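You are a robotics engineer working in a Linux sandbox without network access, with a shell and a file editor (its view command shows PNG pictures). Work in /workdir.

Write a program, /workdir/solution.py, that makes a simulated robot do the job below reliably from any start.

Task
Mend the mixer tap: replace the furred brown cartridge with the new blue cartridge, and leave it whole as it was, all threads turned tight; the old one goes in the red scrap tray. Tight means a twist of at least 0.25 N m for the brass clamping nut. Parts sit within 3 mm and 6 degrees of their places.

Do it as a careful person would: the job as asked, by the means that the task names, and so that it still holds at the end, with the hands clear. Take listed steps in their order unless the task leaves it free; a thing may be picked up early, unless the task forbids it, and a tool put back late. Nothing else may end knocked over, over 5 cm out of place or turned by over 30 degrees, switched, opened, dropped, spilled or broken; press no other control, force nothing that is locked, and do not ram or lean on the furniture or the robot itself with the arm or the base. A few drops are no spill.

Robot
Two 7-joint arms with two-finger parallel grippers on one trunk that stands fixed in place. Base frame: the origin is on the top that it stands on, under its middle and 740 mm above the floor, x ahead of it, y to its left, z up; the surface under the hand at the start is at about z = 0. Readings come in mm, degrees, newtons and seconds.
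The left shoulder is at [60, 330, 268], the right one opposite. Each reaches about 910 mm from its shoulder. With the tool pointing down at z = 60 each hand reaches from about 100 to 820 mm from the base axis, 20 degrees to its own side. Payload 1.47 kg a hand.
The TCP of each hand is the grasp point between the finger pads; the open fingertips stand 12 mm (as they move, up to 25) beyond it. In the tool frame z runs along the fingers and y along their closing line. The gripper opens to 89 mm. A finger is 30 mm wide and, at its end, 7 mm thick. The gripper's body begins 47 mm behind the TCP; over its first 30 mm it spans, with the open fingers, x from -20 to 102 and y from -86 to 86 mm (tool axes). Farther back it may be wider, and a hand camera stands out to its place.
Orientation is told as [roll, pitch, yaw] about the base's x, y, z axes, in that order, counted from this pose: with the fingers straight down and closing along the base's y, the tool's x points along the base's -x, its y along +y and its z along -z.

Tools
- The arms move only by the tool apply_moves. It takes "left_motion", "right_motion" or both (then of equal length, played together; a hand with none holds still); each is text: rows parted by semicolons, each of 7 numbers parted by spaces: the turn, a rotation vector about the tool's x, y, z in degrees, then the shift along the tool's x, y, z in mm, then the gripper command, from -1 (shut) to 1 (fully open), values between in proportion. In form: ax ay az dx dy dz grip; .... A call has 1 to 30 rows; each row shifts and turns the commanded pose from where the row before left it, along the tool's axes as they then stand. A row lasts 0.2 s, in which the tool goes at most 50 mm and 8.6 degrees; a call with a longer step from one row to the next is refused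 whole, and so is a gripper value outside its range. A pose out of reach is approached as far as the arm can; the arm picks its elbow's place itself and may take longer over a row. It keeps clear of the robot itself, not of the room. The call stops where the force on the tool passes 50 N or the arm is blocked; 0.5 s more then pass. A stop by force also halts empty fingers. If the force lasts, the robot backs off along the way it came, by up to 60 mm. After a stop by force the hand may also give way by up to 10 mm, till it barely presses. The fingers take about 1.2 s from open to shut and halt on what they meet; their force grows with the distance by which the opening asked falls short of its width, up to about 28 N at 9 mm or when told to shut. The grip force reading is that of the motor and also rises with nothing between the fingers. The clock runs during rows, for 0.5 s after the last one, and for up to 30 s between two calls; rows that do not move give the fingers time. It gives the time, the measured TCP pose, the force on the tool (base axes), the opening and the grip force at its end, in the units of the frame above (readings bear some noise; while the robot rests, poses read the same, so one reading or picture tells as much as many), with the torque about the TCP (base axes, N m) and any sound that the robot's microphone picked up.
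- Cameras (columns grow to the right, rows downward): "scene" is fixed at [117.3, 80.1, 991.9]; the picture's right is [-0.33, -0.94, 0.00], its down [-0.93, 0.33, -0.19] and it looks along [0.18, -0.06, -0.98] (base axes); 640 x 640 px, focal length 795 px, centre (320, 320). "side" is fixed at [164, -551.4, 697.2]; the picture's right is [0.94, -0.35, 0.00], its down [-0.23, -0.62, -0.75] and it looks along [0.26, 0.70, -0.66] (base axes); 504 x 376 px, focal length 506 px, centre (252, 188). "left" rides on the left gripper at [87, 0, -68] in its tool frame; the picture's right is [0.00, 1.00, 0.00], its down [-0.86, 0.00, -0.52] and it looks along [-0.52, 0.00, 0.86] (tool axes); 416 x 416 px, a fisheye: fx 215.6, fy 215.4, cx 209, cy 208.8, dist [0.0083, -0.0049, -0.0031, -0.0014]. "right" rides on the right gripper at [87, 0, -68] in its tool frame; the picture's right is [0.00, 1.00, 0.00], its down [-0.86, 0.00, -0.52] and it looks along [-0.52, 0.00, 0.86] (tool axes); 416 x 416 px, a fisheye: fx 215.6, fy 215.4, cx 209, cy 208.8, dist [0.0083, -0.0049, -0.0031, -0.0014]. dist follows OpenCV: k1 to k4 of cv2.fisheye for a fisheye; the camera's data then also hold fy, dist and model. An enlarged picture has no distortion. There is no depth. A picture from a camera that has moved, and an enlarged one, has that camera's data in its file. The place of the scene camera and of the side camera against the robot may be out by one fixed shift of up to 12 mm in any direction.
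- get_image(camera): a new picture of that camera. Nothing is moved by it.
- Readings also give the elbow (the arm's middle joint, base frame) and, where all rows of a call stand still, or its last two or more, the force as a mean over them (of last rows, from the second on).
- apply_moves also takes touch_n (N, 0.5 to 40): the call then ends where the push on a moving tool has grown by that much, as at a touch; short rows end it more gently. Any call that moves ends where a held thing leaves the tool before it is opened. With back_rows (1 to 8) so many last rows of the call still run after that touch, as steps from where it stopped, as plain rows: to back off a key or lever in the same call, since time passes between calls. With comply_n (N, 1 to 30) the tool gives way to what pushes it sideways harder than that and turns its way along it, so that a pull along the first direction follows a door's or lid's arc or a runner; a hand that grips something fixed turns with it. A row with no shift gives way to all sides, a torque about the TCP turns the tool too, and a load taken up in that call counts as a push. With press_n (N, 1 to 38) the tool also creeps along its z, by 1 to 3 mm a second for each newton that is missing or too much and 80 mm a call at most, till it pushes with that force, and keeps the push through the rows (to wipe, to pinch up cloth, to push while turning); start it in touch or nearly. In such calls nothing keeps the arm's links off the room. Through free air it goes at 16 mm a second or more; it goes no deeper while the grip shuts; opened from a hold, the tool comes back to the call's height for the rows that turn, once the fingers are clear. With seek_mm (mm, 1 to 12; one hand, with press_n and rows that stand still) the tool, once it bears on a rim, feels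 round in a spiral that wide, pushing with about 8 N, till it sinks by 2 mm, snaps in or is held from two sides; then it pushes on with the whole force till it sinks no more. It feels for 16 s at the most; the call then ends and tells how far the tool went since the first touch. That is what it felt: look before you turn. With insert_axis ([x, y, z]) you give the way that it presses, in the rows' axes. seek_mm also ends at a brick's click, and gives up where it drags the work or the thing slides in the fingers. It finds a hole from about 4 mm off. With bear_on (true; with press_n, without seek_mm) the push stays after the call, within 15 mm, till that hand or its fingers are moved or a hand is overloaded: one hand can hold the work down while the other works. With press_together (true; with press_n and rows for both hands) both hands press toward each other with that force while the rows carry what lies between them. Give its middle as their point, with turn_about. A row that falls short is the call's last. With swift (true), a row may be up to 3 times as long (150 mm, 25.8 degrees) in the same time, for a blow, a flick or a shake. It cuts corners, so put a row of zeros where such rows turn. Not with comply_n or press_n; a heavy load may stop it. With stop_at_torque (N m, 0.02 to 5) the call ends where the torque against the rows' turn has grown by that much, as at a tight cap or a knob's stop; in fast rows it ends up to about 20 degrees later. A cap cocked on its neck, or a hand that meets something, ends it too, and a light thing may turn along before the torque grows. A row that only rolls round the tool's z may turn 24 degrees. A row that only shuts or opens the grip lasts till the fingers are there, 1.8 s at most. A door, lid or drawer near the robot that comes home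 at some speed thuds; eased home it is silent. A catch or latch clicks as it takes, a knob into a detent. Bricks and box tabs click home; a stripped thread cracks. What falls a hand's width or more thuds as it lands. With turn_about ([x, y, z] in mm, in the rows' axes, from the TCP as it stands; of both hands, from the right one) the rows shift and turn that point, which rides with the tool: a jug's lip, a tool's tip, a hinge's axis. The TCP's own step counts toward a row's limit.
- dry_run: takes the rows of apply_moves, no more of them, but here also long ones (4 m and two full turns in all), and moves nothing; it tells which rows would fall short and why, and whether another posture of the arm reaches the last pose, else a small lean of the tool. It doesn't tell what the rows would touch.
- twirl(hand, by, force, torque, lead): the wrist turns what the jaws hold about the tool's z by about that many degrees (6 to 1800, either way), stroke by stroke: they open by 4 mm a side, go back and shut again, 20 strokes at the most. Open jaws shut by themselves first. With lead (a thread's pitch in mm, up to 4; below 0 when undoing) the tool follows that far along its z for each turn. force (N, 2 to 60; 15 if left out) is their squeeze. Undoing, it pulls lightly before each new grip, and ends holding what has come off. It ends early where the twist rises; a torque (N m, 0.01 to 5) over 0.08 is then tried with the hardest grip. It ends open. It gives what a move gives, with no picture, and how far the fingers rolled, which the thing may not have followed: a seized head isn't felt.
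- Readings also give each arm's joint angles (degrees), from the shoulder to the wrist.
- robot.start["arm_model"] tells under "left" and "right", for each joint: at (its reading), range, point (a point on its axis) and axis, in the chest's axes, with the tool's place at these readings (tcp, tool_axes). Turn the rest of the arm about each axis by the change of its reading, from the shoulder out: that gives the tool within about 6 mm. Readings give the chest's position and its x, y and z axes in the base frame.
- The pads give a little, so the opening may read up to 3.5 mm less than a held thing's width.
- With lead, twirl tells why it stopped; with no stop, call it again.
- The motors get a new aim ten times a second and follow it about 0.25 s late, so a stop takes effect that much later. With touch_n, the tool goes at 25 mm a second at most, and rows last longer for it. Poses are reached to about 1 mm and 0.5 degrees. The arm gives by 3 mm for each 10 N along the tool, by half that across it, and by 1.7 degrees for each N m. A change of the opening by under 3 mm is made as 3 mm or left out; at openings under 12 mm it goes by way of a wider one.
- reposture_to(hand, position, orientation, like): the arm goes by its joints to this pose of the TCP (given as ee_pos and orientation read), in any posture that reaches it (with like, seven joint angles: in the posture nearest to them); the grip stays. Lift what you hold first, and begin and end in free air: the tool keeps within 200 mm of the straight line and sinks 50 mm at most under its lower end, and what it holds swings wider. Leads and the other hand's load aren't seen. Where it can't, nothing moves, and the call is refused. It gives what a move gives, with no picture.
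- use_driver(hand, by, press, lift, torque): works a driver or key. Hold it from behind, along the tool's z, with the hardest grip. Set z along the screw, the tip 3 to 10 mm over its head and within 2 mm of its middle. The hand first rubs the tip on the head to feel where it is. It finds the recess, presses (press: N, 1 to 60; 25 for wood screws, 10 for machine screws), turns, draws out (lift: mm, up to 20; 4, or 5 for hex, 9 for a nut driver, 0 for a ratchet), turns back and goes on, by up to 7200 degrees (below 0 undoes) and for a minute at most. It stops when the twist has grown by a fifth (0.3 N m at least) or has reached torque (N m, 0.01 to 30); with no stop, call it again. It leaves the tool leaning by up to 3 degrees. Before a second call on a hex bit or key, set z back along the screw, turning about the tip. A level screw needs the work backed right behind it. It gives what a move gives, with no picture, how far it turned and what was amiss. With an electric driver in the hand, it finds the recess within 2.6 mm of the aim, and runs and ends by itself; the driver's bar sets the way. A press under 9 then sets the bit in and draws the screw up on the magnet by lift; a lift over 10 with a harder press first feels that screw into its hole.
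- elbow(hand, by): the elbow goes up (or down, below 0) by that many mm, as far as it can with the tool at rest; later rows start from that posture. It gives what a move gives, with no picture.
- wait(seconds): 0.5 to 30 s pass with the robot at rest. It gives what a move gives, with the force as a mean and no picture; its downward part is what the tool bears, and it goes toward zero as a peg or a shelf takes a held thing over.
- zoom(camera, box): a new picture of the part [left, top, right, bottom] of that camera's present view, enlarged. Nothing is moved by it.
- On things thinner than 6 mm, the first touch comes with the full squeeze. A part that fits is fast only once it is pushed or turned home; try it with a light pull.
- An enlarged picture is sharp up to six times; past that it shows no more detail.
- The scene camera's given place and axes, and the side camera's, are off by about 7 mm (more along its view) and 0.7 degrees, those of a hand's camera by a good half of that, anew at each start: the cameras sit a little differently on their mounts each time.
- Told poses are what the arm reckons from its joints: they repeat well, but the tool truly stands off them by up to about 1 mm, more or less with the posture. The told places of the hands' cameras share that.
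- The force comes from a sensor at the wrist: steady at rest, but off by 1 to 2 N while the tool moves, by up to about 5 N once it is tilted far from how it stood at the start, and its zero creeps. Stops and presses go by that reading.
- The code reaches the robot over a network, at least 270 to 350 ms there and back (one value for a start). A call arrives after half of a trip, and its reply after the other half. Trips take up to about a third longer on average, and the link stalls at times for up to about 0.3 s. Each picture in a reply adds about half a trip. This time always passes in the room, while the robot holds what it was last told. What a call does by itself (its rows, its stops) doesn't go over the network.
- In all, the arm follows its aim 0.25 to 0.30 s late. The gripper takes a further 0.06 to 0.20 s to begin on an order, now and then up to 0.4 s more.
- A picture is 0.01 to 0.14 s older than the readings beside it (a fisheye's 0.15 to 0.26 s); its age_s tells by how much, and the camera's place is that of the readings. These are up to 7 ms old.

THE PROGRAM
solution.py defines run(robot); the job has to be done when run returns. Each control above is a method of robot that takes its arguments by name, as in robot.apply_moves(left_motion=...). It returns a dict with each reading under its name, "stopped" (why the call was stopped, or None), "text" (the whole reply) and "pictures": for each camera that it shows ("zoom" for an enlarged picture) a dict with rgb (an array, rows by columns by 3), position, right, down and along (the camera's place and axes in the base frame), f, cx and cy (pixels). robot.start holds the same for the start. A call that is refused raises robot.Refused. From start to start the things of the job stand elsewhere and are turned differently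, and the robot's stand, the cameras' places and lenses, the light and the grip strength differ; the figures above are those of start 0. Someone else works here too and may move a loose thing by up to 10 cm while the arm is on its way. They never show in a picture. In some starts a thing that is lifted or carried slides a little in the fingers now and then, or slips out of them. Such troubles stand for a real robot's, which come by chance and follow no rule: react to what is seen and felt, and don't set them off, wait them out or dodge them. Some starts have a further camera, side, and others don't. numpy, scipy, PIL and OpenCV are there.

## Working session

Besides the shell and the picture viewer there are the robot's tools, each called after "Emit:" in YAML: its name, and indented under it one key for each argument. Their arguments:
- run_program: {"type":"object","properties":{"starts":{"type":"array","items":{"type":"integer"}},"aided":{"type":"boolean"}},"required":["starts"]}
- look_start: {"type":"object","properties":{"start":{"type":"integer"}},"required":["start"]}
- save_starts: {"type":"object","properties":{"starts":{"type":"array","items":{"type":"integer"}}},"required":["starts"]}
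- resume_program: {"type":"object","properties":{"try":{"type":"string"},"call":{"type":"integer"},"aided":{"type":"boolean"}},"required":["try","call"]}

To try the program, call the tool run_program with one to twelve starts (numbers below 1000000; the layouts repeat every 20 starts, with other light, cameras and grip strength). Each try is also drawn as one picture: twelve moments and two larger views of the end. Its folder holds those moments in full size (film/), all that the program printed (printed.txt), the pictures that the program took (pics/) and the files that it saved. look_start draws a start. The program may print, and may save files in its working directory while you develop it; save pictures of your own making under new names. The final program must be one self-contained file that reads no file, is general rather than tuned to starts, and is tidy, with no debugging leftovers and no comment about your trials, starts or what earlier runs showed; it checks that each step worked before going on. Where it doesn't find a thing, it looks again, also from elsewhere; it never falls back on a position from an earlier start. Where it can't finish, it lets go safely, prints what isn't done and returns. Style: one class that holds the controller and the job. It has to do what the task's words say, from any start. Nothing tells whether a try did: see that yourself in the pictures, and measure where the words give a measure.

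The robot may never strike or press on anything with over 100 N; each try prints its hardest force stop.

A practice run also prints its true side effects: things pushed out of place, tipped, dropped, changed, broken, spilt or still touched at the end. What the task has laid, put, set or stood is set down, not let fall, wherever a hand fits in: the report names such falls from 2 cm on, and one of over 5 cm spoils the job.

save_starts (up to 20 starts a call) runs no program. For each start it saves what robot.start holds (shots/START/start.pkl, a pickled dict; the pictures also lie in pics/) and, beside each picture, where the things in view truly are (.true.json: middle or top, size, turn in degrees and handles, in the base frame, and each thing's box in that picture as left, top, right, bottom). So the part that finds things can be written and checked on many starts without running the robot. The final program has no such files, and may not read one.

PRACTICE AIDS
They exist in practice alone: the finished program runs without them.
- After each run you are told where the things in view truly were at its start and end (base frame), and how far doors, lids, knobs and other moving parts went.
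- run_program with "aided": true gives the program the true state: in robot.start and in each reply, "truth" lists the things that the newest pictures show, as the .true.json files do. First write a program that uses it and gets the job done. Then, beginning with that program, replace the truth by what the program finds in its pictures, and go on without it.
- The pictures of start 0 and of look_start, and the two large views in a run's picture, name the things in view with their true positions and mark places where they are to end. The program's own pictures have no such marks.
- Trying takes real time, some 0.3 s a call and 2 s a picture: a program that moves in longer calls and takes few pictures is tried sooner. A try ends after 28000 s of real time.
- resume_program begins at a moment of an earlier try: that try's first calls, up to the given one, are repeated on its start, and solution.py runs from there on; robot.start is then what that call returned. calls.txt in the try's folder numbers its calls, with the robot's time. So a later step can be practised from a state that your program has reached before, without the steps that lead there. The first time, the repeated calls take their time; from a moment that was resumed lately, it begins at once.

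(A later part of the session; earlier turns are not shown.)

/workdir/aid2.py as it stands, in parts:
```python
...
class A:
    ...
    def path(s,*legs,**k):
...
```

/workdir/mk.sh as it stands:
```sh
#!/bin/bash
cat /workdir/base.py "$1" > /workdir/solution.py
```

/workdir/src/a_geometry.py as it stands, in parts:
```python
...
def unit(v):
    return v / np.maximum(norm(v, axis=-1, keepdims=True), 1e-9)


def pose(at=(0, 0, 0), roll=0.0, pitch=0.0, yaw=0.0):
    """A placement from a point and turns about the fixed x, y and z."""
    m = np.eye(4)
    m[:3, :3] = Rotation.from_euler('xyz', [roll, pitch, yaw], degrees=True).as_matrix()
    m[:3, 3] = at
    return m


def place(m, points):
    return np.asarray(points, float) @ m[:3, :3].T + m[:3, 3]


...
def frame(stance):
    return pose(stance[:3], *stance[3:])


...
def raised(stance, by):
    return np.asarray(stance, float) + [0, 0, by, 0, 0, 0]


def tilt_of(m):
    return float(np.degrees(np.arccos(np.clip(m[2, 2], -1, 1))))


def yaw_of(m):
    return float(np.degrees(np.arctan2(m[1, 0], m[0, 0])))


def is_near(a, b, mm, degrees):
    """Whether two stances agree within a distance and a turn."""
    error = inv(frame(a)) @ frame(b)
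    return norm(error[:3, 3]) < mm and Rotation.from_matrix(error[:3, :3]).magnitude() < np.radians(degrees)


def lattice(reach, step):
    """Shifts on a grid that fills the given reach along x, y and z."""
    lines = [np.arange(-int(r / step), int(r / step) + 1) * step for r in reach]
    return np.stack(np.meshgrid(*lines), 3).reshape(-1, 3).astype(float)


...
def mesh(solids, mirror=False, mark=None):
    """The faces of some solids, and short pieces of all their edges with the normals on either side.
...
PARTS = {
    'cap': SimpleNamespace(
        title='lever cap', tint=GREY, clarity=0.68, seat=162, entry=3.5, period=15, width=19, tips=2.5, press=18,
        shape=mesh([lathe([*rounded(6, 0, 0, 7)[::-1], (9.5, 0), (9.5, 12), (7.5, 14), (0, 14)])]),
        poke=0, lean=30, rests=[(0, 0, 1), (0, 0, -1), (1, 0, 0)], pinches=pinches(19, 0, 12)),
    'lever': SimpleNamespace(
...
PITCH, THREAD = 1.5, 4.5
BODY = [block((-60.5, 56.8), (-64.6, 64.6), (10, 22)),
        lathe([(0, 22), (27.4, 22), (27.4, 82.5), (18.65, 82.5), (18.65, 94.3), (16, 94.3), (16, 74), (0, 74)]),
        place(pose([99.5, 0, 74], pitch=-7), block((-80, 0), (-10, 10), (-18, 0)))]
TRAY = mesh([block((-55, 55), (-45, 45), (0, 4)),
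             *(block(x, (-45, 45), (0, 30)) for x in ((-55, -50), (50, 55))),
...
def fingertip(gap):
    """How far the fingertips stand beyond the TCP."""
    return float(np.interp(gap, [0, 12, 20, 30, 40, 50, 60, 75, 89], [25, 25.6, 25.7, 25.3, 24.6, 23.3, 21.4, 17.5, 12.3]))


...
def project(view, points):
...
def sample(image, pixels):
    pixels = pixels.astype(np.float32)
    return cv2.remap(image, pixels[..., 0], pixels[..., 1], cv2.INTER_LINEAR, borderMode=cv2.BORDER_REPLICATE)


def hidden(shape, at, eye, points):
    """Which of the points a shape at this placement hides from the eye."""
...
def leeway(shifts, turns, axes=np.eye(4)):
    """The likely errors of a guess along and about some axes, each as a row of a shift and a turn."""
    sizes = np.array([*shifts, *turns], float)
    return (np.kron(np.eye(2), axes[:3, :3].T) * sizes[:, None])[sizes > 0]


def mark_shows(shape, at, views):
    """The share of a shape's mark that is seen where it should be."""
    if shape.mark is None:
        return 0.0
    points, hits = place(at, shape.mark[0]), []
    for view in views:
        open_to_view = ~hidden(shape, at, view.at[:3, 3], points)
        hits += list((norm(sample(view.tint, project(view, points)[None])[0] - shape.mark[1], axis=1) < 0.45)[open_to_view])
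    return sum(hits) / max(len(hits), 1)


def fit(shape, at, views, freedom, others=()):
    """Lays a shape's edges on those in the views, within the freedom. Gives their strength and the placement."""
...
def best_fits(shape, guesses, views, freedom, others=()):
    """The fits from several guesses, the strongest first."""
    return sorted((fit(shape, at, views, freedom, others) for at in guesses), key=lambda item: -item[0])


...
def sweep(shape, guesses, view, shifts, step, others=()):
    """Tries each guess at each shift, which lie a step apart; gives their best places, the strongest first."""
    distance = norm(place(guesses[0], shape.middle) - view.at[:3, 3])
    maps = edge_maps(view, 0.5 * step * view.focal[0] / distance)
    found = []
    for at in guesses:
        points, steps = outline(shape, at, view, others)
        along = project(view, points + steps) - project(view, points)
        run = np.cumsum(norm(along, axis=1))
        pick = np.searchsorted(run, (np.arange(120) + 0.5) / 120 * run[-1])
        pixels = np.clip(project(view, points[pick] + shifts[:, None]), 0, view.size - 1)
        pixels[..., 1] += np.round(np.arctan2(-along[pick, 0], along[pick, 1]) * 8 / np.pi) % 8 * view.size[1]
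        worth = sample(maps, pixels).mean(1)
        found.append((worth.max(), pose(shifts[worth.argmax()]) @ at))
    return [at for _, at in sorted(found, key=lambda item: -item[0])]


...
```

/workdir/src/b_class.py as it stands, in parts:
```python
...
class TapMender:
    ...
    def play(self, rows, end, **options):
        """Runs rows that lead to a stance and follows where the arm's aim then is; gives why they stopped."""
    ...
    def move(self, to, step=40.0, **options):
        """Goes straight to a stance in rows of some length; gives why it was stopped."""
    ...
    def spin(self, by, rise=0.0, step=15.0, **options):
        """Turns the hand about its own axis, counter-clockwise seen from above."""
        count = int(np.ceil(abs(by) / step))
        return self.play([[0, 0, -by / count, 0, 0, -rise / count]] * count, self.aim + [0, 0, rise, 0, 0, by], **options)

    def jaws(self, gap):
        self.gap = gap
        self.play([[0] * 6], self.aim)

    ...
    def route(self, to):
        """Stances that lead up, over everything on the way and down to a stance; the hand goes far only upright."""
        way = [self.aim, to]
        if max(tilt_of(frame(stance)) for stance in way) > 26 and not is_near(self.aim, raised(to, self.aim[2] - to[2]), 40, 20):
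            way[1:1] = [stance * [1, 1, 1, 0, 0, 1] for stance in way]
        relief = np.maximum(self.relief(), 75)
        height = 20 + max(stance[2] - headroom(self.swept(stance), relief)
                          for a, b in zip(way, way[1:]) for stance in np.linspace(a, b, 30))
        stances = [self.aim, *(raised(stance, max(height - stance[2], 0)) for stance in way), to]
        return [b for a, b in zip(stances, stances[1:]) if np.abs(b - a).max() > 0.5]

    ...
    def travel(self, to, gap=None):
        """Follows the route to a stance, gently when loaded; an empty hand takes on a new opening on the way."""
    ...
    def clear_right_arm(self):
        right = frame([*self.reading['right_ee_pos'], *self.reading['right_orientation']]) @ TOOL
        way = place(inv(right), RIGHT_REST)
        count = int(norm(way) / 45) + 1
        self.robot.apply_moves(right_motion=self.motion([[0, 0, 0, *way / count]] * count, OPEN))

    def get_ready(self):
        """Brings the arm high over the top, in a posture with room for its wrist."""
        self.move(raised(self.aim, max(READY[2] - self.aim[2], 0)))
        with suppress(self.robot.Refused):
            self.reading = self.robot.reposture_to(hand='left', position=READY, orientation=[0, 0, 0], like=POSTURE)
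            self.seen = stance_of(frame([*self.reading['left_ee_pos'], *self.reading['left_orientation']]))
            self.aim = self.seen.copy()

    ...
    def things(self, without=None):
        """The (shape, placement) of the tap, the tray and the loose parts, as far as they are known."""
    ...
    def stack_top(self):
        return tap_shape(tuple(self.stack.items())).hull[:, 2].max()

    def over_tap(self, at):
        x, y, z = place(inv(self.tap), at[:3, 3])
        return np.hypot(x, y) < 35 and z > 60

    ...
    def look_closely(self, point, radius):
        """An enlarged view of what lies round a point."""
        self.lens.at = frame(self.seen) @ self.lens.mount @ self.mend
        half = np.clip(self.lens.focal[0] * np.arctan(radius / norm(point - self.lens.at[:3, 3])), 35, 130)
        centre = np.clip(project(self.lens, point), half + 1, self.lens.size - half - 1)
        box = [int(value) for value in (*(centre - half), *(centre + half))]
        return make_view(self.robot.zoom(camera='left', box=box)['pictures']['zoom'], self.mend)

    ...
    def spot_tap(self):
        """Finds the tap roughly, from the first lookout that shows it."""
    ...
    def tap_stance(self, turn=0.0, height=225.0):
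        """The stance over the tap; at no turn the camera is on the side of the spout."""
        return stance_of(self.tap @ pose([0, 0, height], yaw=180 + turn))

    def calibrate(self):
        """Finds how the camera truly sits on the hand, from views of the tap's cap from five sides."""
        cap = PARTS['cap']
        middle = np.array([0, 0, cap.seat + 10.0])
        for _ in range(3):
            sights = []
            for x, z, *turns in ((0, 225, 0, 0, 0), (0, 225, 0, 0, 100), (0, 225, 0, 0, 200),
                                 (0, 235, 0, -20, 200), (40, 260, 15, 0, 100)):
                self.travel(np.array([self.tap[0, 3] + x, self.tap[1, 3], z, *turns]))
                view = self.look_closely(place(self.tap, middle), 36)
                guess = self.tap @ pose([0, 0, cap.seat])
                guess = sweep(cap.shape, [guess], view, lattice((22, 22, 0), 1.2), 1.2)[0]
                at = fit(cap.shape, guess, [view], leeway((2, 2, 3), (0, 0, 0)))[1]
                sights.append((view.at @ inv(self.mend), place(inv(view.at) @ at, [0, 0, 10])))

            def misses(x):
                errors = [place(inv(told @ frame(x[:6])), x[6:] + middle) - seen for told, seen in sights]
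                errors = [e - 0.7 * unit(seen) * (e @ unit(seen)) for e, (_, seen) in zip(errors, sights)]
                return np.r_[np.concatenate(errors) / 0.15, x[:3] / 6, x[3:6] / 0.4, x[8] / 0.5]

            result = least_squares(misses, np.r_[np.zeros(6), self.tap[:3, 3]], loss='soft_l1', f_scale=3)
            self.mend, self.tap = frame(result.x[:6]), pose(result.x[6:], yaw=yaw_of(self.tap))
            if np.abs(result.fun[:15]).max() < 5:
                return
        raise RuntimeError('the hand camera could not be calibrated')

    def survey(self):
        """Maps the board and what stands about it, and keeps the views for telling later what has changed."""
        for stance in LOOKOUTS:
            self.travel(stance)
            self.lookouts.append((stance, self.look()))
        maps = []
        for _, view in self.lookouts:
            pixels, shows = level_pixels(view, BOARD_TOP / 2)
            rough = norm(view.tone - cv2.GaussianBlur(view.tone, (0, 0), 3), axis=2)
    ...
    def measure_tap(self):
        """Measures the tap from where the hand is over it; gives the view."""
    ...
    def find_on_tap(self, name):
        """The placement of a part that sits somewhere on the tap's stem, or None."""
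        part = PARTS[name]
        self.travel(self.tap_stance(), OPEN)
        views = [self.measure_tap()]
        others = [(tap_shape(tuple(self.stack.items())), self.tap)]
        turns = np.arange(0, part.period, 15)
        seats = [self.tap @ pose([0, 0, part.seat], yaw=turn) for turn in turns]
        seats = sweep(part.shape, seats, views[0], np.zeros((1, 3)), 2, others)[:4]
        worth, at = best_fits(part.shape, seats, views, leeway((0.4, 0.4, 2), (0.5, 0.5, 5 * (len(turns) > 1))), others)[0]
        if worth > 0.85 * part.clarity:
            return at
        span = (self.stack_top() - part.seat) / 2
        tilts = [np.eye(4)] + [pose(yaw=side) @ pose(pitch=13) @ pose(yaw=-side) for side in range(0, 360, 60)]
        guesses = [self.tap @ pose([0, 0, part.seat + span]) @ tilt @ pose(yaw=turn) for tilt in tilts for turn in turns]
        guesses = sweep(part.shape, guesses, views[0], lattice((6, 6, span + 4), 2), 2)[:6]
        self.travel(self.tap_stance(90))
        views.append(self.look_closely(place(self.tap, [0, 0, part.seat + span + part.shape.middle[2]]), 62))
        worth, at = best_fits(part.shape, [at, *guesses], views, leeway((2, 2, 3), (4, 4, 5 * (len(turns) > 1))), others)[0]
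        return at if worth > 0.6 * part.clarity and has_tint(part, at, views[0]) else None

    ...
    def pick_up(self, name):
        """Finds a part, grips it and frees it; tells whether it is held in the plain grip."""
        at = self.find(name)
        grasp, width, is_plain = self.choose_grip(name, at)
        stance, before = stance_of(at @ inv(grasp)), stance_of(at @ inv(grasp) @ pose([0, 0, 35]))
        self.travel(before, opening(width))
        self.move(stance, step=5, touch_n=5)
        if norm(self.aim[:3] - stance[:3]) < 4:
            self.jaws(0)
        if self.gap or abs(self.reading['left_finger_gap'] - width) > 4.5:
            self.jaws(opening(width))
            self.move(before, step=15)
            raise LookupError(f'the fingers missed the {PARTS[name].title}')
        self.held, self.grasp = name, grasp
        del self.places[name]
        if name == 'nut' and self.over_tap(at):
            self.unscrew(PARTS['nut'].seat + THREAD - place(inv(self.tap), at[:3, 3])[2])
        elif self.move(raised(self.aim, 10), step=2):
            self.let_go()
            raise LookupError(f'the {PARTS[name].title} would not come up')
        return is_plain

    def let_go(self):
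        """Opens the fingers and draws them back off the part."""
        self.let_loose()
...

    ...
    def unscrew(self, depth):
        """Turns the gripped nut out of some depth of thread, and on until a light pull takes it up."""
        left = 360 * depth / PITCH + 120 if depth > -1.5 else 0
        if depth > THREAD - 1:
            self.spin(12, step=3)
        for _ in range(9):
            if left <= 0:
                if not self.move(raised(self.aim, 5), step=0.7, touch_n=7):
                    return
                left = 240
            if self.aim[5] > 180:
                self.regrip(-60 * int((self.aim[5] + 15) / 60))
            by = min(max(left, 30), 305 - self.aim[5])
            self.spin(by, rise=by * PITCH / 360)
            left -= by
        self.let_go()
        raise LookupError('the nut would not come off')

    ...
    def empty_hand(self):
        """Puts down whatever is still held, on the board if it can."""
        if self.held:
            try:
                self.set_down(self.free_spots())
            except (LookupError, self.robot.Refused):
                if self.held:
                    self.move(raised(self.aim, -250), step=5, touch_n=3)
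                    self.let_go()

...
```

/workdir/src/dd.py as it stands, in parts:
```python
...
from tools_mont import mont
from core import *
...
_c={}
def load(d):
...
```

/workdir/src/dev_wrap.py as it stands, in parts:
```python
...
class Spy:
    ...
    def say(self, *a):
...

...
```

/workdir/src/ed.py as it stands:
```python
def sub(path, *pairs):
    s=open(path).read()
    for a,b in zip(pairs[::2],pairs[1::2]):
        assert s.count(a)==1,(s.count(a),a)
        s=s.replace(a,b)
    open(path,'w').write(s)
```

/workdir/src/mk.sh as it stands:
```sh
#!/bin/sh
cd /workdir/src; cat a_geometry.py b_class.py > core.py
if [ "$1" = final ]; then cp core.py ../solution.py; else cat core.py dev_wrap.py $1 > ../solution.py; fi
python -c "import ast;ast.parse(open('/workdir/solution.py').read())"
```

View /workdir/v/a.png

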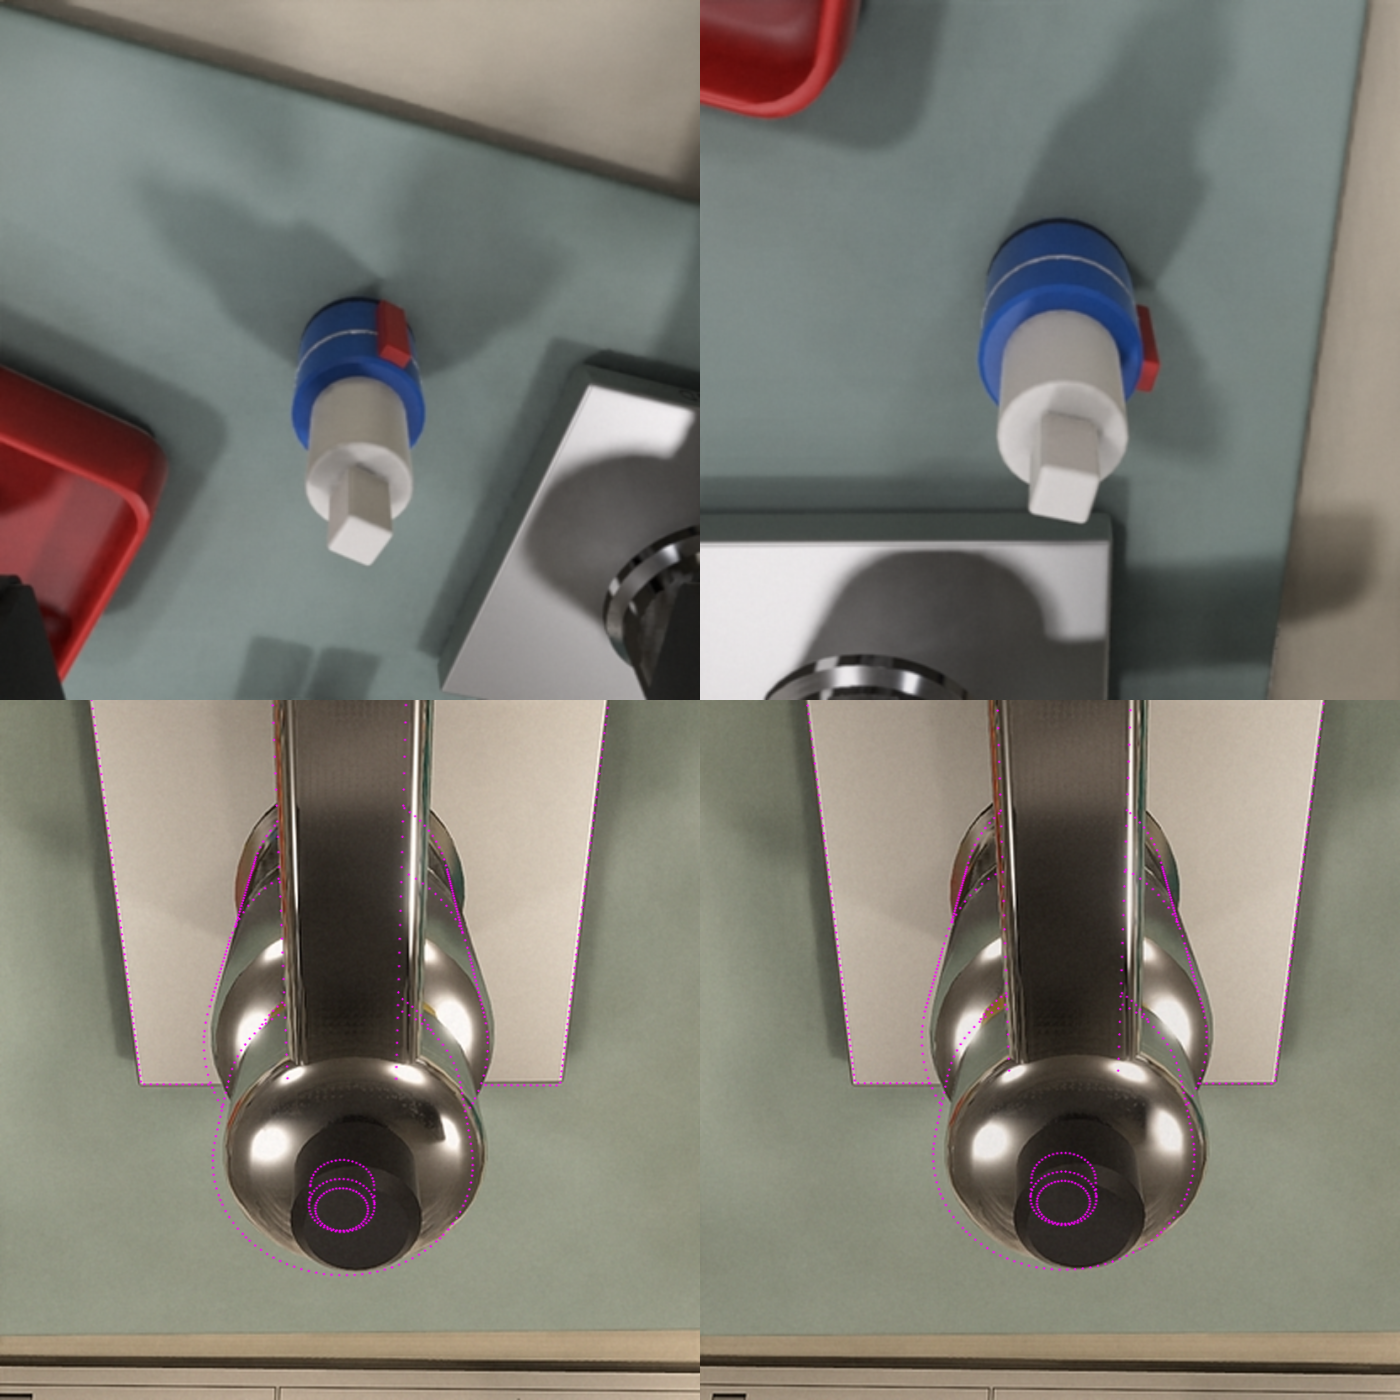

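```bash
cd /workdir/runs; for s in 21 26 28 29 36 37 39; do echo "-- $s"; awk '/screw_tight nut t/{f=1} /misfit nut/{f=0} f' 021_start$s/log.txt | grep "twist nut\|torque grew" | cut -c1-170; done; grep -A8 "!! " 021_start28/log.txt | cut -c1-170; grep -A6 -m1 "!! " 021_start38/log.txt | cut -c1-170;  grep -B4 -A12 -m1 "!! " 021_start36/log.txt | cut -c1-170; grep -B4 -A12 -m1 "!! " 021_start37/log.txt | cut -c1-170
```

```text
-- 21
 375      . {'press_n': 4, 'stop_at_torque': 0.35} [289.2, -0.9, 119.8] [0.0, -0.2, 53.1] F [0.7, 1.2, 0.4] Tz -0.52 gap 42.5 the torque grew by the amount asked; the 
 379        twist nut 0.06 yaw 53.1 (0.0s)
 384        twist nut 0.05 yaw 53.7 (0.0s)
 389        twist nut 0.21 yaw 52.4 (0.0s)
 394        twist nut 0.36 yaw 50.8 (0.0s)
 399        twist nut 0.32 yaw 49.4 (0.0s)
 404        twist nut 0.46 yaw 47.9 (0.0s)
-- 26
 243      . {'press_n': 4, 'stop_at_torque': 0.35} [304.6, 134.8, 117.3] [0.2, 0.0, -58.4] F [3.4, -0.5, 0.3] Tz -0.38 gap 42.2 the torque grew by the amount asked; the 
 247        twist nut -0.23 yaw 301.6 (0.0s)
 252        twist nut 0.19 yaw 301.7 (0.0s)
 257        twist nut 0.09 yaw 300.5 (0.0s)
 262        twist nut 0.23 yaw 299.2 (0.0s)
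 267        twist nut 0.47 yaw 297.6 (0.0s)
-- 28
 242      . {'press_n': 4, 'stop_at_torque': 0.35} [305.0, 184.7, 114.8] [-0.2, 0.1, 169.9] F [-0.1, 1.5, 2.1] Tz -0.37 gap 42.4 the torque grew by the amount asked; the 
 246        twist nut -0.23 yaw 169.9 (0.0s)
 251        twist nut 0.42 yaw 170.4 (0.0s)
 256        twist nut 0.29 yaw 168.9 (0.0s)
 261        twist nut 0.55 yaw 167.3 (0.0s)
-- 29
 285      . {'press_n': 4, 'stop_at_torque': 0.35} [304.3, 135.0, 114.1] [-0.4, 0.0, 120.9] F [2.9, -0.8, 0.2] Tz -0.52 gap 42.3 the torque grew by the amount asked; the 
 289        twist nut -0.06 yaw 120.9 (0.0s)
 294        twist nut -0.07 yaw 121.3 (0.0s)
 299        twist nut 0.03 yaw 120.0 (0.0s)
 304        twist nut 0.47 yaw 118.4 (0.0s)
 309        twist nut 0.54 yaw 117.1 (0.0s)
-- 36
 257      . {'press_n': 4, 'stop_at_torque': 0.35} [304.7, 134.6, 115.6] [0.0, -0.2, 61.6] F [0.7, -0.7, -0.1] Tz -0.29 gap 42.4 the torque grew by the amount asked; the 
 261        twist nut -0.23 yaw 61.6 (0.0s)
 266        twist nut 0.13 yaw 62.0 (0.0s)
 271        twist nut 0.09 yaw 60.7 (0.0s)
 276        twist nut 0.35 yaw 59.5 (0.0s)
 281        twist nut 0.47 yaw 57.9 (0.0s)
-- 37
 266      . {'press_n': 4, 'stop_at_torque': 0.35} [254.9, 86.7, 116.6] [-0.1, 0.4, -118.9] F [-2.0, 2.6, 3.1] Tz -0.37 gap 42.4 the torque grew by the amount asked; the 
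 270        twist nut -0.18 yaw 241.1 (0.0s)
 275        twist nut 0.13 yaw 241.5 (0.0s)
 280        twist nut 0.50 yaw 240.3 (0.0s)
-- 39
 412      . {'press_n': 4, 'stop_at_torque': 0.35} [304.8, 134.9, 115.9] [0.0, -0.1, 59.8] F [-1.2, 1.1, 1.9] Tz -0.57 gap 42.4 the torque grew by the amount asked; the 
 416        twist nut -0.18 yaw 59.8 (0.0s)
 421        twist nut 0.04 yaw 60.3 (0.0s)
 426        twist nut 0.38 yaw 59.0 (0.0s)
 431        twist nut 0.41 yaw 57.5 (0.0s)
 436        twist nut 0.46 yaw 56.2 (0.0s)
 305    !! put_on ring LookupError('the fingers missed the limit ring')
 305    get_ready  t 542.3
 307    put_on ring t 547.0
 310      examine ring spot [374.8 391.3] w 0.00 NONE true [332.0, 439.0, 16.0] 0 (0.5s)
 310      search ring t 550.8
 318        examine ring spot [330. 436.] w 0.65 at [331.1 438.3  16. ] tilt 0 | ERR [-0.9 -0.7  0. ] yaw 0 truetilt 0 age 0 (1.4s)
 319      choose_grip ring plain True width 36 stance [331.1 438.3  36.9   0.    0.    0.3] (0.0s)
 322    . {'touch_n': 5} [331.1, 438.6, 36.8] [-0.2, 0.0, 0.4] F [0.2, 0.2, 0.3] Tz 0.02 gap 51.5  
 324      enter ring t 574.4
 219    !! put_on nut LookupError('the fingers missed the clamping nut')
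 219    get_ready  t 387.7
 221    put_on nut t 396.9
 225      examine nut spot [424.7 133.5] w 0.00 NONE true [443.0, 209.0, 25.0] 0 (1.1s)
 225      search nut t 406.2
 235        examine nut spot [438. 202.] w 0.69 at [442.5 208.8  24.6] tilt 0 | ERR [-0.5 -0.2 -0.4] yaw -0 truetilt 0 age 0 (2.5s)
 236      choose_grip nut plain True width 42.5 stance [442.5 208.8  40.3   0.    0.   15.8] (0.0s)
 137      . {'touch_n': 7} [304.4, 135.4, 128.3] [-0.2, 0.0, 34.9] F [-0.1, -0.1, -1.3] Tz 0.0 gap 42.4  
 137      set_down nut t 251.2
 138        landing nut [426.  136.   40.3   0.   -0.   35.1] (0.0s)
 139      . {} [304.5, 135.2, 202.9] [0.1, -0.1, 34.9] F [-0.3, 0.1, -0.6] Tz 0.0 gap 26.4 the held thing left the tool; the comman 
 141      !! set_down nut LookupError('the clamping nut slipped out of the fingers')
 141    !! take_off nut LookupError('the clamping nut slipped out of the fingers')
 141    get_ready  t 257.8
 143    take_off nut t 261.8
 146        measure_tap  w 0.51 [304.8 135.2   0.2] yaw 180.0 | true [281.0, 135.0, 52.0] -90.0 (0.3s)
 148      find_on_tap nut w 0.65 rel [  4.1   0.9 112.3] at [305.2 134.8 126.3] tilt 18 | ERR [ 0.2 -0.2  0.3] yaw 1 truetilt 18 age 0 (1.8s)
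 149      choose_grip nut plain True width 42.5 stance [310.  135.3 141.3  12.6  13.1  50.5] (0.0s)
 151    . {'touch_n': 5} [310.5, 135.9, 140.9] [12.4, 13.1, 50.7] F [0.1, 0.3, -0.5] Tz 0.01 gap 57.6  
 152      unscrew nut t 278.1
 153      . {'touch_n': 7} [311.3, 135.1, 146.1] [12.4, 13.0, 50.3] F [-0.1, 0.2, -1.2] Tz 0.0 gap 42.4  
 153      set_down nut t 280.5
 154        landing nut [426.  136.   40.3   0.   -0.   50.5] (0.0s)
 158        measure_grasp nut True w 0.70 rel [ -0.2  -0.4 -30.5] tilt 0.7 yaw -180 at [426.9 135.5 120.2] tilt 1 | ERR [0.9 0.5 0.2] yaw 0 truetilt 1 age 0 (0.4s)
 132      . {'touch_n': 7} [256.0, 86.0, 128.1] [-0.3, -0.1, -163.2] F [-0.1, 0.0, -0.6] Tz 0.0 gap 42.4  
 132      set_down nut t 229.4
 133        landing nut [374.  272.   40.3   0.   -0.  196.9] (0.0s)
 134      . {} [256.1, 85.7, 201.9] [0.2, 0.0, -163.0] F [0.4, 0.0, -0.1] Tz 0.0 gap 31.6 the held thing left the tool; the comman 
 136      !! set_down nut LookupError('the clamping nut slipped out of the fingers')
 136    !! take_off nut LookupError('the clamping nut slipped out of the fingers')
 136    get_ready  t 235.6
 138    take_off nut t 242.9
 141        measure_tap  w 0.43 [255.   85.9  -0.4] yaw 179.9 | true [232.0, 85.0, 52.0] -90.0 (0.3s)
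 141      find_on_tap nut w 0.59 rel [-0.4 -0.1 90.9] at [255.4  86.1 105.1] tilt 0 | ERR [0.4 1.1 0.1] yaw -0 truetilt 0 age 0 (0.5s)
 142      choose_grip nut plain True width 42.5 stance [255.4  86.2 120.8  -0.2   0.2  12.5] (0.0s)
 144    . {'touch_n': 5} [255.2, 86.2, 120.2] [0.0, 0.1, 12.5] F [0.0, -0.1, 0.0] Tz 0.01 gap 58.0  
 145      unscrew nut t 253.4
 147      . {'touch_n': 7} [255.8, 85.8, 125.6] [0.2, 0.3, 42.6] F [0.1, 0.0, -0.7] Tz 0.01 gap 48.8  
 147      set_down nut t 257.8
 148        landing nut [374.  272.   40.3   0.   -0.   42.6] (0.0s)
 152        measure_grasp nut True w 0.45 rel [  0.2   0.7 -29.2] tilt 0.6 yaw -180 at [373.6 271.6 120.5] tilt 1 | ERR [-1.4  1.6  0.5] yaw 24 truetilt 0 age 0 (0.4s)
```

```bash
cd /workdir/src; cat > /tmp/c6.py <<'E'
import sys; sys.path.insert(0,'/workdir/src')
from dd import *
calls,sh=load('/workdir/runs/'+sys.argv[1])
for n,name,k,r,tags in calls:
    if int(sys.argv[2])<=n<=int(sys.argv[3]) and 'left_force' in r: print(n,name[:5],tags[-1:],r['left_ee_pos'],r['left_orientation'],'F',r['left_force'],'T',r['left_ft_torque'],r['left_finger_gap'],r['left_finger_force'],(r['stopped'] or '')[-30:],[x for x in r['text'].split('\n') if x.startswith('heard')])
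E
python /tmp/c6.py 021_start37 110 148; grep "measure_tap" ../runs/021_start37/log.txt | cut -c1-140
```

```text
112 apply ['take_off-nut'] [255.6, 86.7, 151.3] [0.3, -0.1, 0.0] F [0.2, -0.1, 0.3] T [0.01, 0.0, 0.01] 58.0 0.1  []
113 apply ['take_off-nut'] [255.2, 86.3, 116.2] [0.0, 0.0, -0.1] F [0.5, 0.3, -0.1] T [-0.04, 0.06, 0.01] 58.0 0.2  []
114 apply ['take_off-nut'] [255.3, 86.2, 116.4] [-0.1, -0.1, 0.2] F [-0.9, 1.9, 2.1] T [-0.35, 0.02, -0.12] 42.4 27.6  []
115 apply ['unscrew-nut'] [255.2, 86.1, 116.4] [-0.1, -0.1, 12.2] F [1.0, -2.2, 0.2] T [0.2, -0.23, -0.02] 42.4 27.7  []
116 apply ['unscrew-nut'] [255.3, 86.1, 118.0] [0.1, 0.2, -55.1] F [1.8, -2.4, -2.8] T [0.18, -0.04, 0.0] 42.4 27.2  []
117 apply ['unscrew-nut'] [255.4, 85.6, 118.3] [0.1, 0.1, -55.2] F [0.1, -0.1, 0.1] T [0.02, 0.01, 0.01] 62.0 0.0  []
118 apply ['unscrew-nut'] [255.2, 85.9, 118.6] [-0.2, 0.1, 4.7] F [0.1, 0.0, 0.0] T [0.0, 0.0, 0.01] 62.0 0.0  []
119 apply ['unscrew-nut'] [256.1, 86.0, 118.7] [-0.1, 0.1, 4.9] F [0.3, 0.1, 0.2] T [-0.01, 0.02, 0.01] 62.0 0.0  []
120 apply ['unscrew-nut'] [256.1, 86.0, 118.7] [-0.1, 0.1, 5.0] F [-1.2, 0.8, 1.8] T [-0.23, 0.04, -0.02] 42.4 27.7  []
121 apply ['unscrew-nut'] [255.7, 85.6, 119.9] [-0.1, 0.1, -54.7] F [-2.6, -0.3, -1.1] T [-0.04, 0.01, -0.03] 42.4 27.3  []
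122 apply ['unscrew-nut'] [255.6, 85.5, 120.7] [-0.1, 0.1, -54.9] F [0.2, 0.0, 0.0] T [0.01, 0.01, 0.0] 62.0 0.1  []
123 apply ['unscrew-nut'] [256.3, 86.1, 120.6] [0.1, -0.1, 4.9] F [0.2, -0.3, 0.3] T [0.04, 0.03, 0.02] 62.0 0.1  []
124 apply ['unscrew-nut'] [256.2, 86.2, 120.5] [0.1, -0.1, 5.2] F [0.3, 0.0, 0.3] T [0.0, 0.04, 0.01] 62.0 0.1  []
125 apply ['unscrew-nut'] [256.2, 86.1, 120.6] [0.1, -0.1, 5.2] F [0.2, 0.1, 0.5] T [-0.03, 0.03, 0.03] 42.4 27.2  []
126 apply ['unscrew-nut'] [255.7, 85.6, 121.5] [0.0, 0.0, -54.7] F [0.5, -1.1, -2.4] T [0.01, 0.03, 0.02] 42.4 27.6  []
127 apply ['unscrew-nut'] [255.9, 86.1, 122.2] [0.0, 0.0, -54.8] F [0.3, 0.0, 0.2] T [0.01, 0.04, 0.0] 62.0 0.0  []
128 apply ['unscrew-nut'] [256.0, 86.1, 122.3] [-0.1, -0.1, 4.6] F [0.2, 0.2, -0.2] T [-0.03, 0.02, 0.0] 62.0 0.1  []
129 apply ['unscrew-nut'] [255.8, 86.2, 122.3] [-0.1, -0.1, 4.9] F [0.3, 0.0, 0.1] T [0.01, 0.03, 0.01] 62.0 0.1  []
130 apply ['unscrew-nut'] [255.8, 86.1, 122.3] [-0.1, -0.1, 4.9] F [0.1, 0.1, 0.0] T [-0.02, 0.0, 0.02] 42.4 27.5  []
131 apply ['unscrew-nut'] [255.3, 85.6, 122.9] [-0.3, -0.2, -163.1] F [-2.9, 0.2, 1.9] T [0.02, 0.05, 0.0] 42.4 27.0  []
132 apply ['unscrew-nut'] [256.0, 86.0, 128.1] [-0.3, -0.1, -163.2] F [-0.1, 0.0, -0.6] T [0.0, -0.03, 0.0] 42.4 27.3  []
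134 apply ['set_down-nut'] [256.1, 85.7, 201.9] [0.2, 0.0, -163.0] F [0.4, 0.0, -0.1] T [0.02, 0.05, 0.0] 31.6 1.1 d pose is now the measured one []
135 wait ['set_down-nut'] [256.1, 85.7, 201.8] [0.1, 0.0, -163.0] F [0.2, -0.1, -0.1] T [0.02, 0.01, 0.0] 0.0 22.7  []
136 apply ['set_down-nut'] [255.9, 85.5, 232.1] [0.2, 0.0, -163.0] F [0.1, 0.0, -0.2] T [0.0, 0.01, 0.0] 0.0 22.5  []
137 apply ['get_ready'] [255.3, 86.5, 420.1] [0.2, 0.1, -162.9] F [0.5, 0.1, 0.1] T [-0.02, 0.09, 0.0] 0.0 22.5  []
138 repos ['get_ready'] [359.5, 260.4, 419.8] [-0.3, -0.2, 0.0] F [0.3, -0.2, 0.0] T [0.02, 0.03, 0.0] 0.0 22.5  []
139 apply ['find_on_tap-nut'] [255.5, 86.9, 244.9] [0.3, 0.3, 0.1] F [0.4, 0.1, -0.1] T [0.0, 0.05, 0.02] 88.8 0.2  []
140 apply ['find_on_tap-nut'] [255.8, 86.2, 224.5] [0.4, 0.3, 0.1] F [0.3, 0.1, 0.4] T [-0.02, 0.02, 0.0] 88.8 0.1  []
143 apply ['take_off-nut'] [255.1, 87.4, 155.7] [0.1, 0.1, 12.5] F [0.4, 0.2, 0.6] T [-0.03, 0.05, 0.01] 58.0 0.1  []
144 apply ['take_off-nut'] [255.2, 86.2, 120.2] [0.0, 0.1, 12.5] F [0.0, -0.1, 0.0] T [0.02, 0.0, 0.01] 58.0 0.0  []
145 apply ['take_off-nut'] [255.2, 86.0, 120.4] [-0.1, 0.0, 12.5] F [0.1, -0.2, 0.3] T [0.04, 0.0, 0.02] 42.4 27.4  []
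146 apply ['unscrew-nut'] [255.0, 86.3, 119.9] [0.2, 0.3, 41.7] F [-1.8, 2.9, 0.0] T [-0.05, -0.06, -0.63] 48.8 26.7  []
147 apply ['unscrew-nut'] [255.8, 85.8, 125.6] [0.2, 0.3, 42.6] F [0.1, 0.0, -0.7] T [0.01, 0.03, 0.01] 48.8 26.5  []
  33        measure_tap  w 0.66 [255.   85.9  -0.4] yaw 179.6 | true [231.0, 85.0, 52.0] -90.0 (0.3s)
  52        measure_tap  w 0.69 [255.   85.9  -0.4] yaw 179.6 | true [231.0, 85.0, 52.0] -90.0 (0.3s)
  71        measure_tap  w 0.67 [255.   85.9  -0.4] yaw 179.6 | true [231.0, 85.0, 52.0] -90.0 (0.3s)
  90        measure_tap  w 0.70 [255.5  86.2  -0.4] yaw 179.9 | true [231.0, 85.0, 52.0] -90.0 (0.2s)
 109        measure_tap  w 0.67 [256.   85.9  -0.4] yaw 179.9 | true [231.0, 85.0, 52.0] -90.0 (0.2s)
 110        measure_tap  w 0.67 [256.   85.9  -0.4] yaw 179.9 | true [231.0, 85.0, 52.0] -90.0 (0.2s)
 141        measure_tap  w 0.43 [255.   85.9  -0.4] yaw 179.9 | true [232.0, 85.0, 52.0] -90.0 (0.3s)
 161        measure_tap  w 0.70 [255.3  86.5  -0.4] yaw -177.6 | true [231.0, 85.0, 52.0] -87.0 (0.2s)
 206        measure_tap new w 0.68 [254.5  86.7  -0.4] yaw -177.4 | true [231.0, 85.0, 52.0] -87.0 (0.3s)
 217          measure_tap  w 0.72 [254.5  86.3  -0.4] yaw -177.5 | true [231.0, 85.0, 52.0] -87.0 (0.2s)
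 234        measure_tap nut w 0.41 [253.4  86.3  -0.4] yaw -177.4 | true [231.0, 85.0, 52.0] -87.0 (0.3s)
 285          measure_tap  w 0.67 [254.6  86.4  -0.4] yaw -177.6 | true [231.0, 84.0, 52.0] -87.0 (0.2s)
 302        measure_tap dome w 0.61 [254.6  86.4  -0.4] yaw -177.6 | true [231.0, 84.0, 52.0] -87.0 (0.3s)
 311          measure_tap  w 0.66 [254.7  86.4  -0.4] yaw -177.6 | true [231.0, 84.0, 52.0] -87.0 (0.2s)
 328        measure_tap ring w 0.66 [254.7  86.8  -0.4] yaw -177.4 | true [231.0, 84.0, 52.0] -87.0 (0.3s)
 337          measure_tap  w 0.68 [254.5  86.4  -0.4] yaw -177.5 | true [231.0, 84.0, 52.0] -87.0 (0.3s)
 356        measure_tap lever w 0.73 [254.3  86.6  -0.4] yaw -177.6 | true [231.0, 84.0, 52.0] -87.0 (0.3s)
 365          measure_tap  w 0.71 [254.7  86.4  -0.4] yaw -177.4 | true [231.0, 84.0, 52.0] -87.0 (0.2s)
 382        measure_tap cap w 0.64 [254.7  86.2  -0.4] yaw -177.4 | true [231.0, 84.0, 52.0] -87.0 (0.4s)
 391          measure_tap  w 0.70 [254.8  86.6  -0.4] yaw -177.3 | true [231.0, 84.0, 52.0] -87.0 (0.4s)
```

```bash
cd /workdir/src; cat > /tmp/e2.py <<'E'
import sys; sys.path.insert(0,'/workdir/src')
from ed import sub
sub('a_geometry.py',
'''TRAY = mesh(''','''PLATE = mesh(BODY[:1])
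TRAY = mesh(''',
'''    return float(np.interp(gap, [0, 12, 20, 30, 40, 50, 60, 75, 89], [25, 25.6, 25.7, 25.3, 24.6, 23.3, 21.4, 17.5, 12.3]))''',
'''    return float(np.interp(gap, [0, 20, 30, 40, 50, 60, 75, 89], [25, 25.7, 25.3, 24.6, 23.3, 21.4, 17.5, 12.3]))''',
'''        open_to_view = ~hidden(shape, at, view.at[:3, 3], points)
        hits += list((norm(sample(view.tint, project(view, points)[None])[0] - shape.mark[1], axis=1) < 0.45)[open_to_view])
''','''        tinted = norm(sample(view.tint, project(view, points)[None])[0] - shape.mark[1], axis=1) < 0.45
        hits += list(tinted[~hidden(shape, at, view.at[:3, 3], points)])
''',
'''        found.append((worth.max(), pose(shifts[worth.argmax()]) @ at))
''','''        at = pose(shifts[worth.argmax()]) @ at
        found.append((worth.max() + 0.12 * mark_shows(shape, at, [view]), at))
''')
s=open('b_class.py').read()
def cut(a,b): 
    i=s.index(a); return s[i:s.index(b,i)]
sub('b_class.py',
cut('        count = int(np.ceil(abs(by) / step))','    def jaws('),
'''        count = min(int(np.ceil(abs(by) / step)), 30)
        rows = [[0, 0, -by / count, 0, 0, -rise / count]] * count
        return self.play(rows, self.aim + [0, 0, rise, 0, 0, by], **options)

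''',
'''        if max(tilt_of(frame(stance)) for stance in way) > 26 and not is_near(self.aim, raised(to, self.aim[2] - to[2]), 40, 20):
''','''        far = not is_near(self.aim, raised(to, self.aim[2] - to[2]), 40, 20)
        if far and max(tilt_of(frame(stance)) for stance in way) > 26:
''',
cut('    def calibrate(self):','    def survey('),
'''    def sight(self, shape, foot, radius):
        """Where the camera is told to be, and where it sees the top of a piece of the tap, in its own axes."""
        guess, others = self.tap @ pose([0, 0, foot]), self.things()
        view = self.look_closely(place(guess, shape.middle), radius)
        guess = sweep(shape, [guess], view, lattice((22, 22, 0), 1.2), 1.2, others)[0]
        at = fit(shape, guess, [view], leeway((2, 2, 3), (0, 0, 1)), others)[1]
        return view.at @ inv(self.mend), place(inv(view.at) @ at, [0, 0, shape.hull[:, 2].max()])

    def calibrate(self):
        """Finds how the camera truly sits on the hand, from views of the tap's cap and plate from five sides."""
        targets = [(PARTS['cap'].shape, PARTS['cap'].seat, 36), (PLATE, 0, 100)]
        tops = np.array([(0, 0, foot + shape.hull[:, 2].max()) for shape, foot, _ in targets])
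        for _ in range(3):
            sights = []
            for x, z, *turns in ((0, 225, 0, 0, 0), (0, 225, 0, 0, 100), (0, 225, 0, 0, 200),
                                 (0, 235, 0, -20, 200), (40, 260, 15, 0, 100)):
                self.travel(np.array([self.tap[0, 3] + x, self.tap[1, 3], z, *turns]))
                sights += [(k, *self.sight(*target)) for k, target in enumerate(targets)]

            def misses(x):
                mend, feet = frame(x[:6]), x[6:].reshape(2, 3)
                errors = np.array([place(inv(told @ mend), feet[k] + tops[k]) - seen for k, told, seen in sights])
                rays = unit(np.array([seen for *_, seen in sights]))
                errors -= 0.7 * rays * np.sum(errors * rays, 1, keepdims=True)
                return np.r_[errors.ravel() / 0.2, x[:3] / 6, x[3:6] / 0.6, x[8] / 0.5, (feet[1] - feet[0]) / 0.4]

            result = least_squares(misses, np.r_[np.zeros(6), self.tap[:3, 3], self.tap[:3, 3]], loss='cauchy', f_scale=3)
            self.mend, self.tap = frame(result.x[:6]), pose(result.x[6:9], yaw=yaw_of(self.tap))
            self.robot.say('== CAL', result.x.round(2).tolist(), result.fun[:30].reshape(-1, 3).T); self.robot.cal = sights
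            if np.sum(np.abs(result.fun[:3 * len(sights)]) > 5) < 4:
                return
        raise RuntimeError('the hand camera could not be calibrated')

''',
cut('''        seats = [self.tap @ pose([0, 0, part.seat], yaw=turn)''','''        return at if worth > 0.6 * part.clarity and has_tint'''),
'''        swivel = 5 * (len(turns) > 1)
        seats = [self.tap @ pose([0, 0, part.seat], yaw=turn) for turn in turns]
        seats = seats[:1] + sweep(part.shape, seats, views[0], np.zeros((1, 3)), 2, others)[:4]
        worth, at = best_fits(part.shape, seats, views, leeway((0.6, 0.6, 2), (0.5, 0.5, swivel)), others)[0]
        if worth > 0.85 * part.clarity:
            return at
        span = (self.stack_top() - part.seat) / 2
        halfway = self.tap @ pose([0, 0, part.seat + span])
        tilts = [np.eye(4)] + [pose(yaw=side) @ pose(pitch=13) @ pose(yaw=-side) for side in range(0, 360, 60)]
        guesses = [halfway @ tilt @ pose(yaw=turn) for tilt in tilts for turn in turns]
        guesses = sweep(part.shape, guesses, views[0], lattice((6, 6, span + 4), 2), 2)[:6]
        self.travel(self.tap_stance(90))
        views.append(self.look_closely(place(halfway, [0, 0, part.shape.middle[2]]), 62))
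        worth, at = best_fits(part.shape, [at, *guesses], views, leeway((2, 2, 3), (4, 4, swivel)), others)[0]
''',
'''        elif self.move(raised(self.aim, 10), step=2):
            self.let_go()
''','''        elif self.move(raised(self.aim, 10), step=2) or self.reading['left_force'][2] < -12:
            self.move(stance, step=2)
            self.let_go()
''',
'if depth > -1.5 else 0','if depth > 1 else 0',
'''            self.spin(by, rise=by * PITCH / 360)
            left -= by
''','''            left = 0 if self.spin(by, rise=by * PITCH / 360, stop_at_torque=0.3) else left - by
''',
'''        """Puts down whatever is still held, on the board if it can."""
''','''        """Puts down whatever is still held, on the board if it can; a part that is on the tap is left there."""
        if self.held:
            part, at = PARTS[self.held], frame(self.seen) @ self.grasp
            if self.over_tap(at) and at[2, 3] < part.seat + part.entry:
                self.let_go()
''')
E
python /tmp/e2.py; cat > m_cal.py <<'E'

def MAIN(job):
    job.clear_right_arm(); job.get_ready(); job.spot_tap(); job.calibrate()
    pickle.dump(job.robot.cal, open('cal.pkl', 'wb'))
    for turn in (0, 90, 180, 270):
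        job.travel(job.tap_stance(turn)); job.measure_tap()
E
./mk.sh m_cal.py && python -c "import core" && awk 'length>120' core.py
```

```text
            result = least_squares(misses, np.r_[np.zeros(6), self.tap[:3, 3], self.tap[:3, 3]], loss='cauchy', f_scale=3)
            self.robot.say('== CAL', result.x.round(2).tolist(), result.fun[:30].reshape(-1, 3).T); self.robot.cal = sights
```

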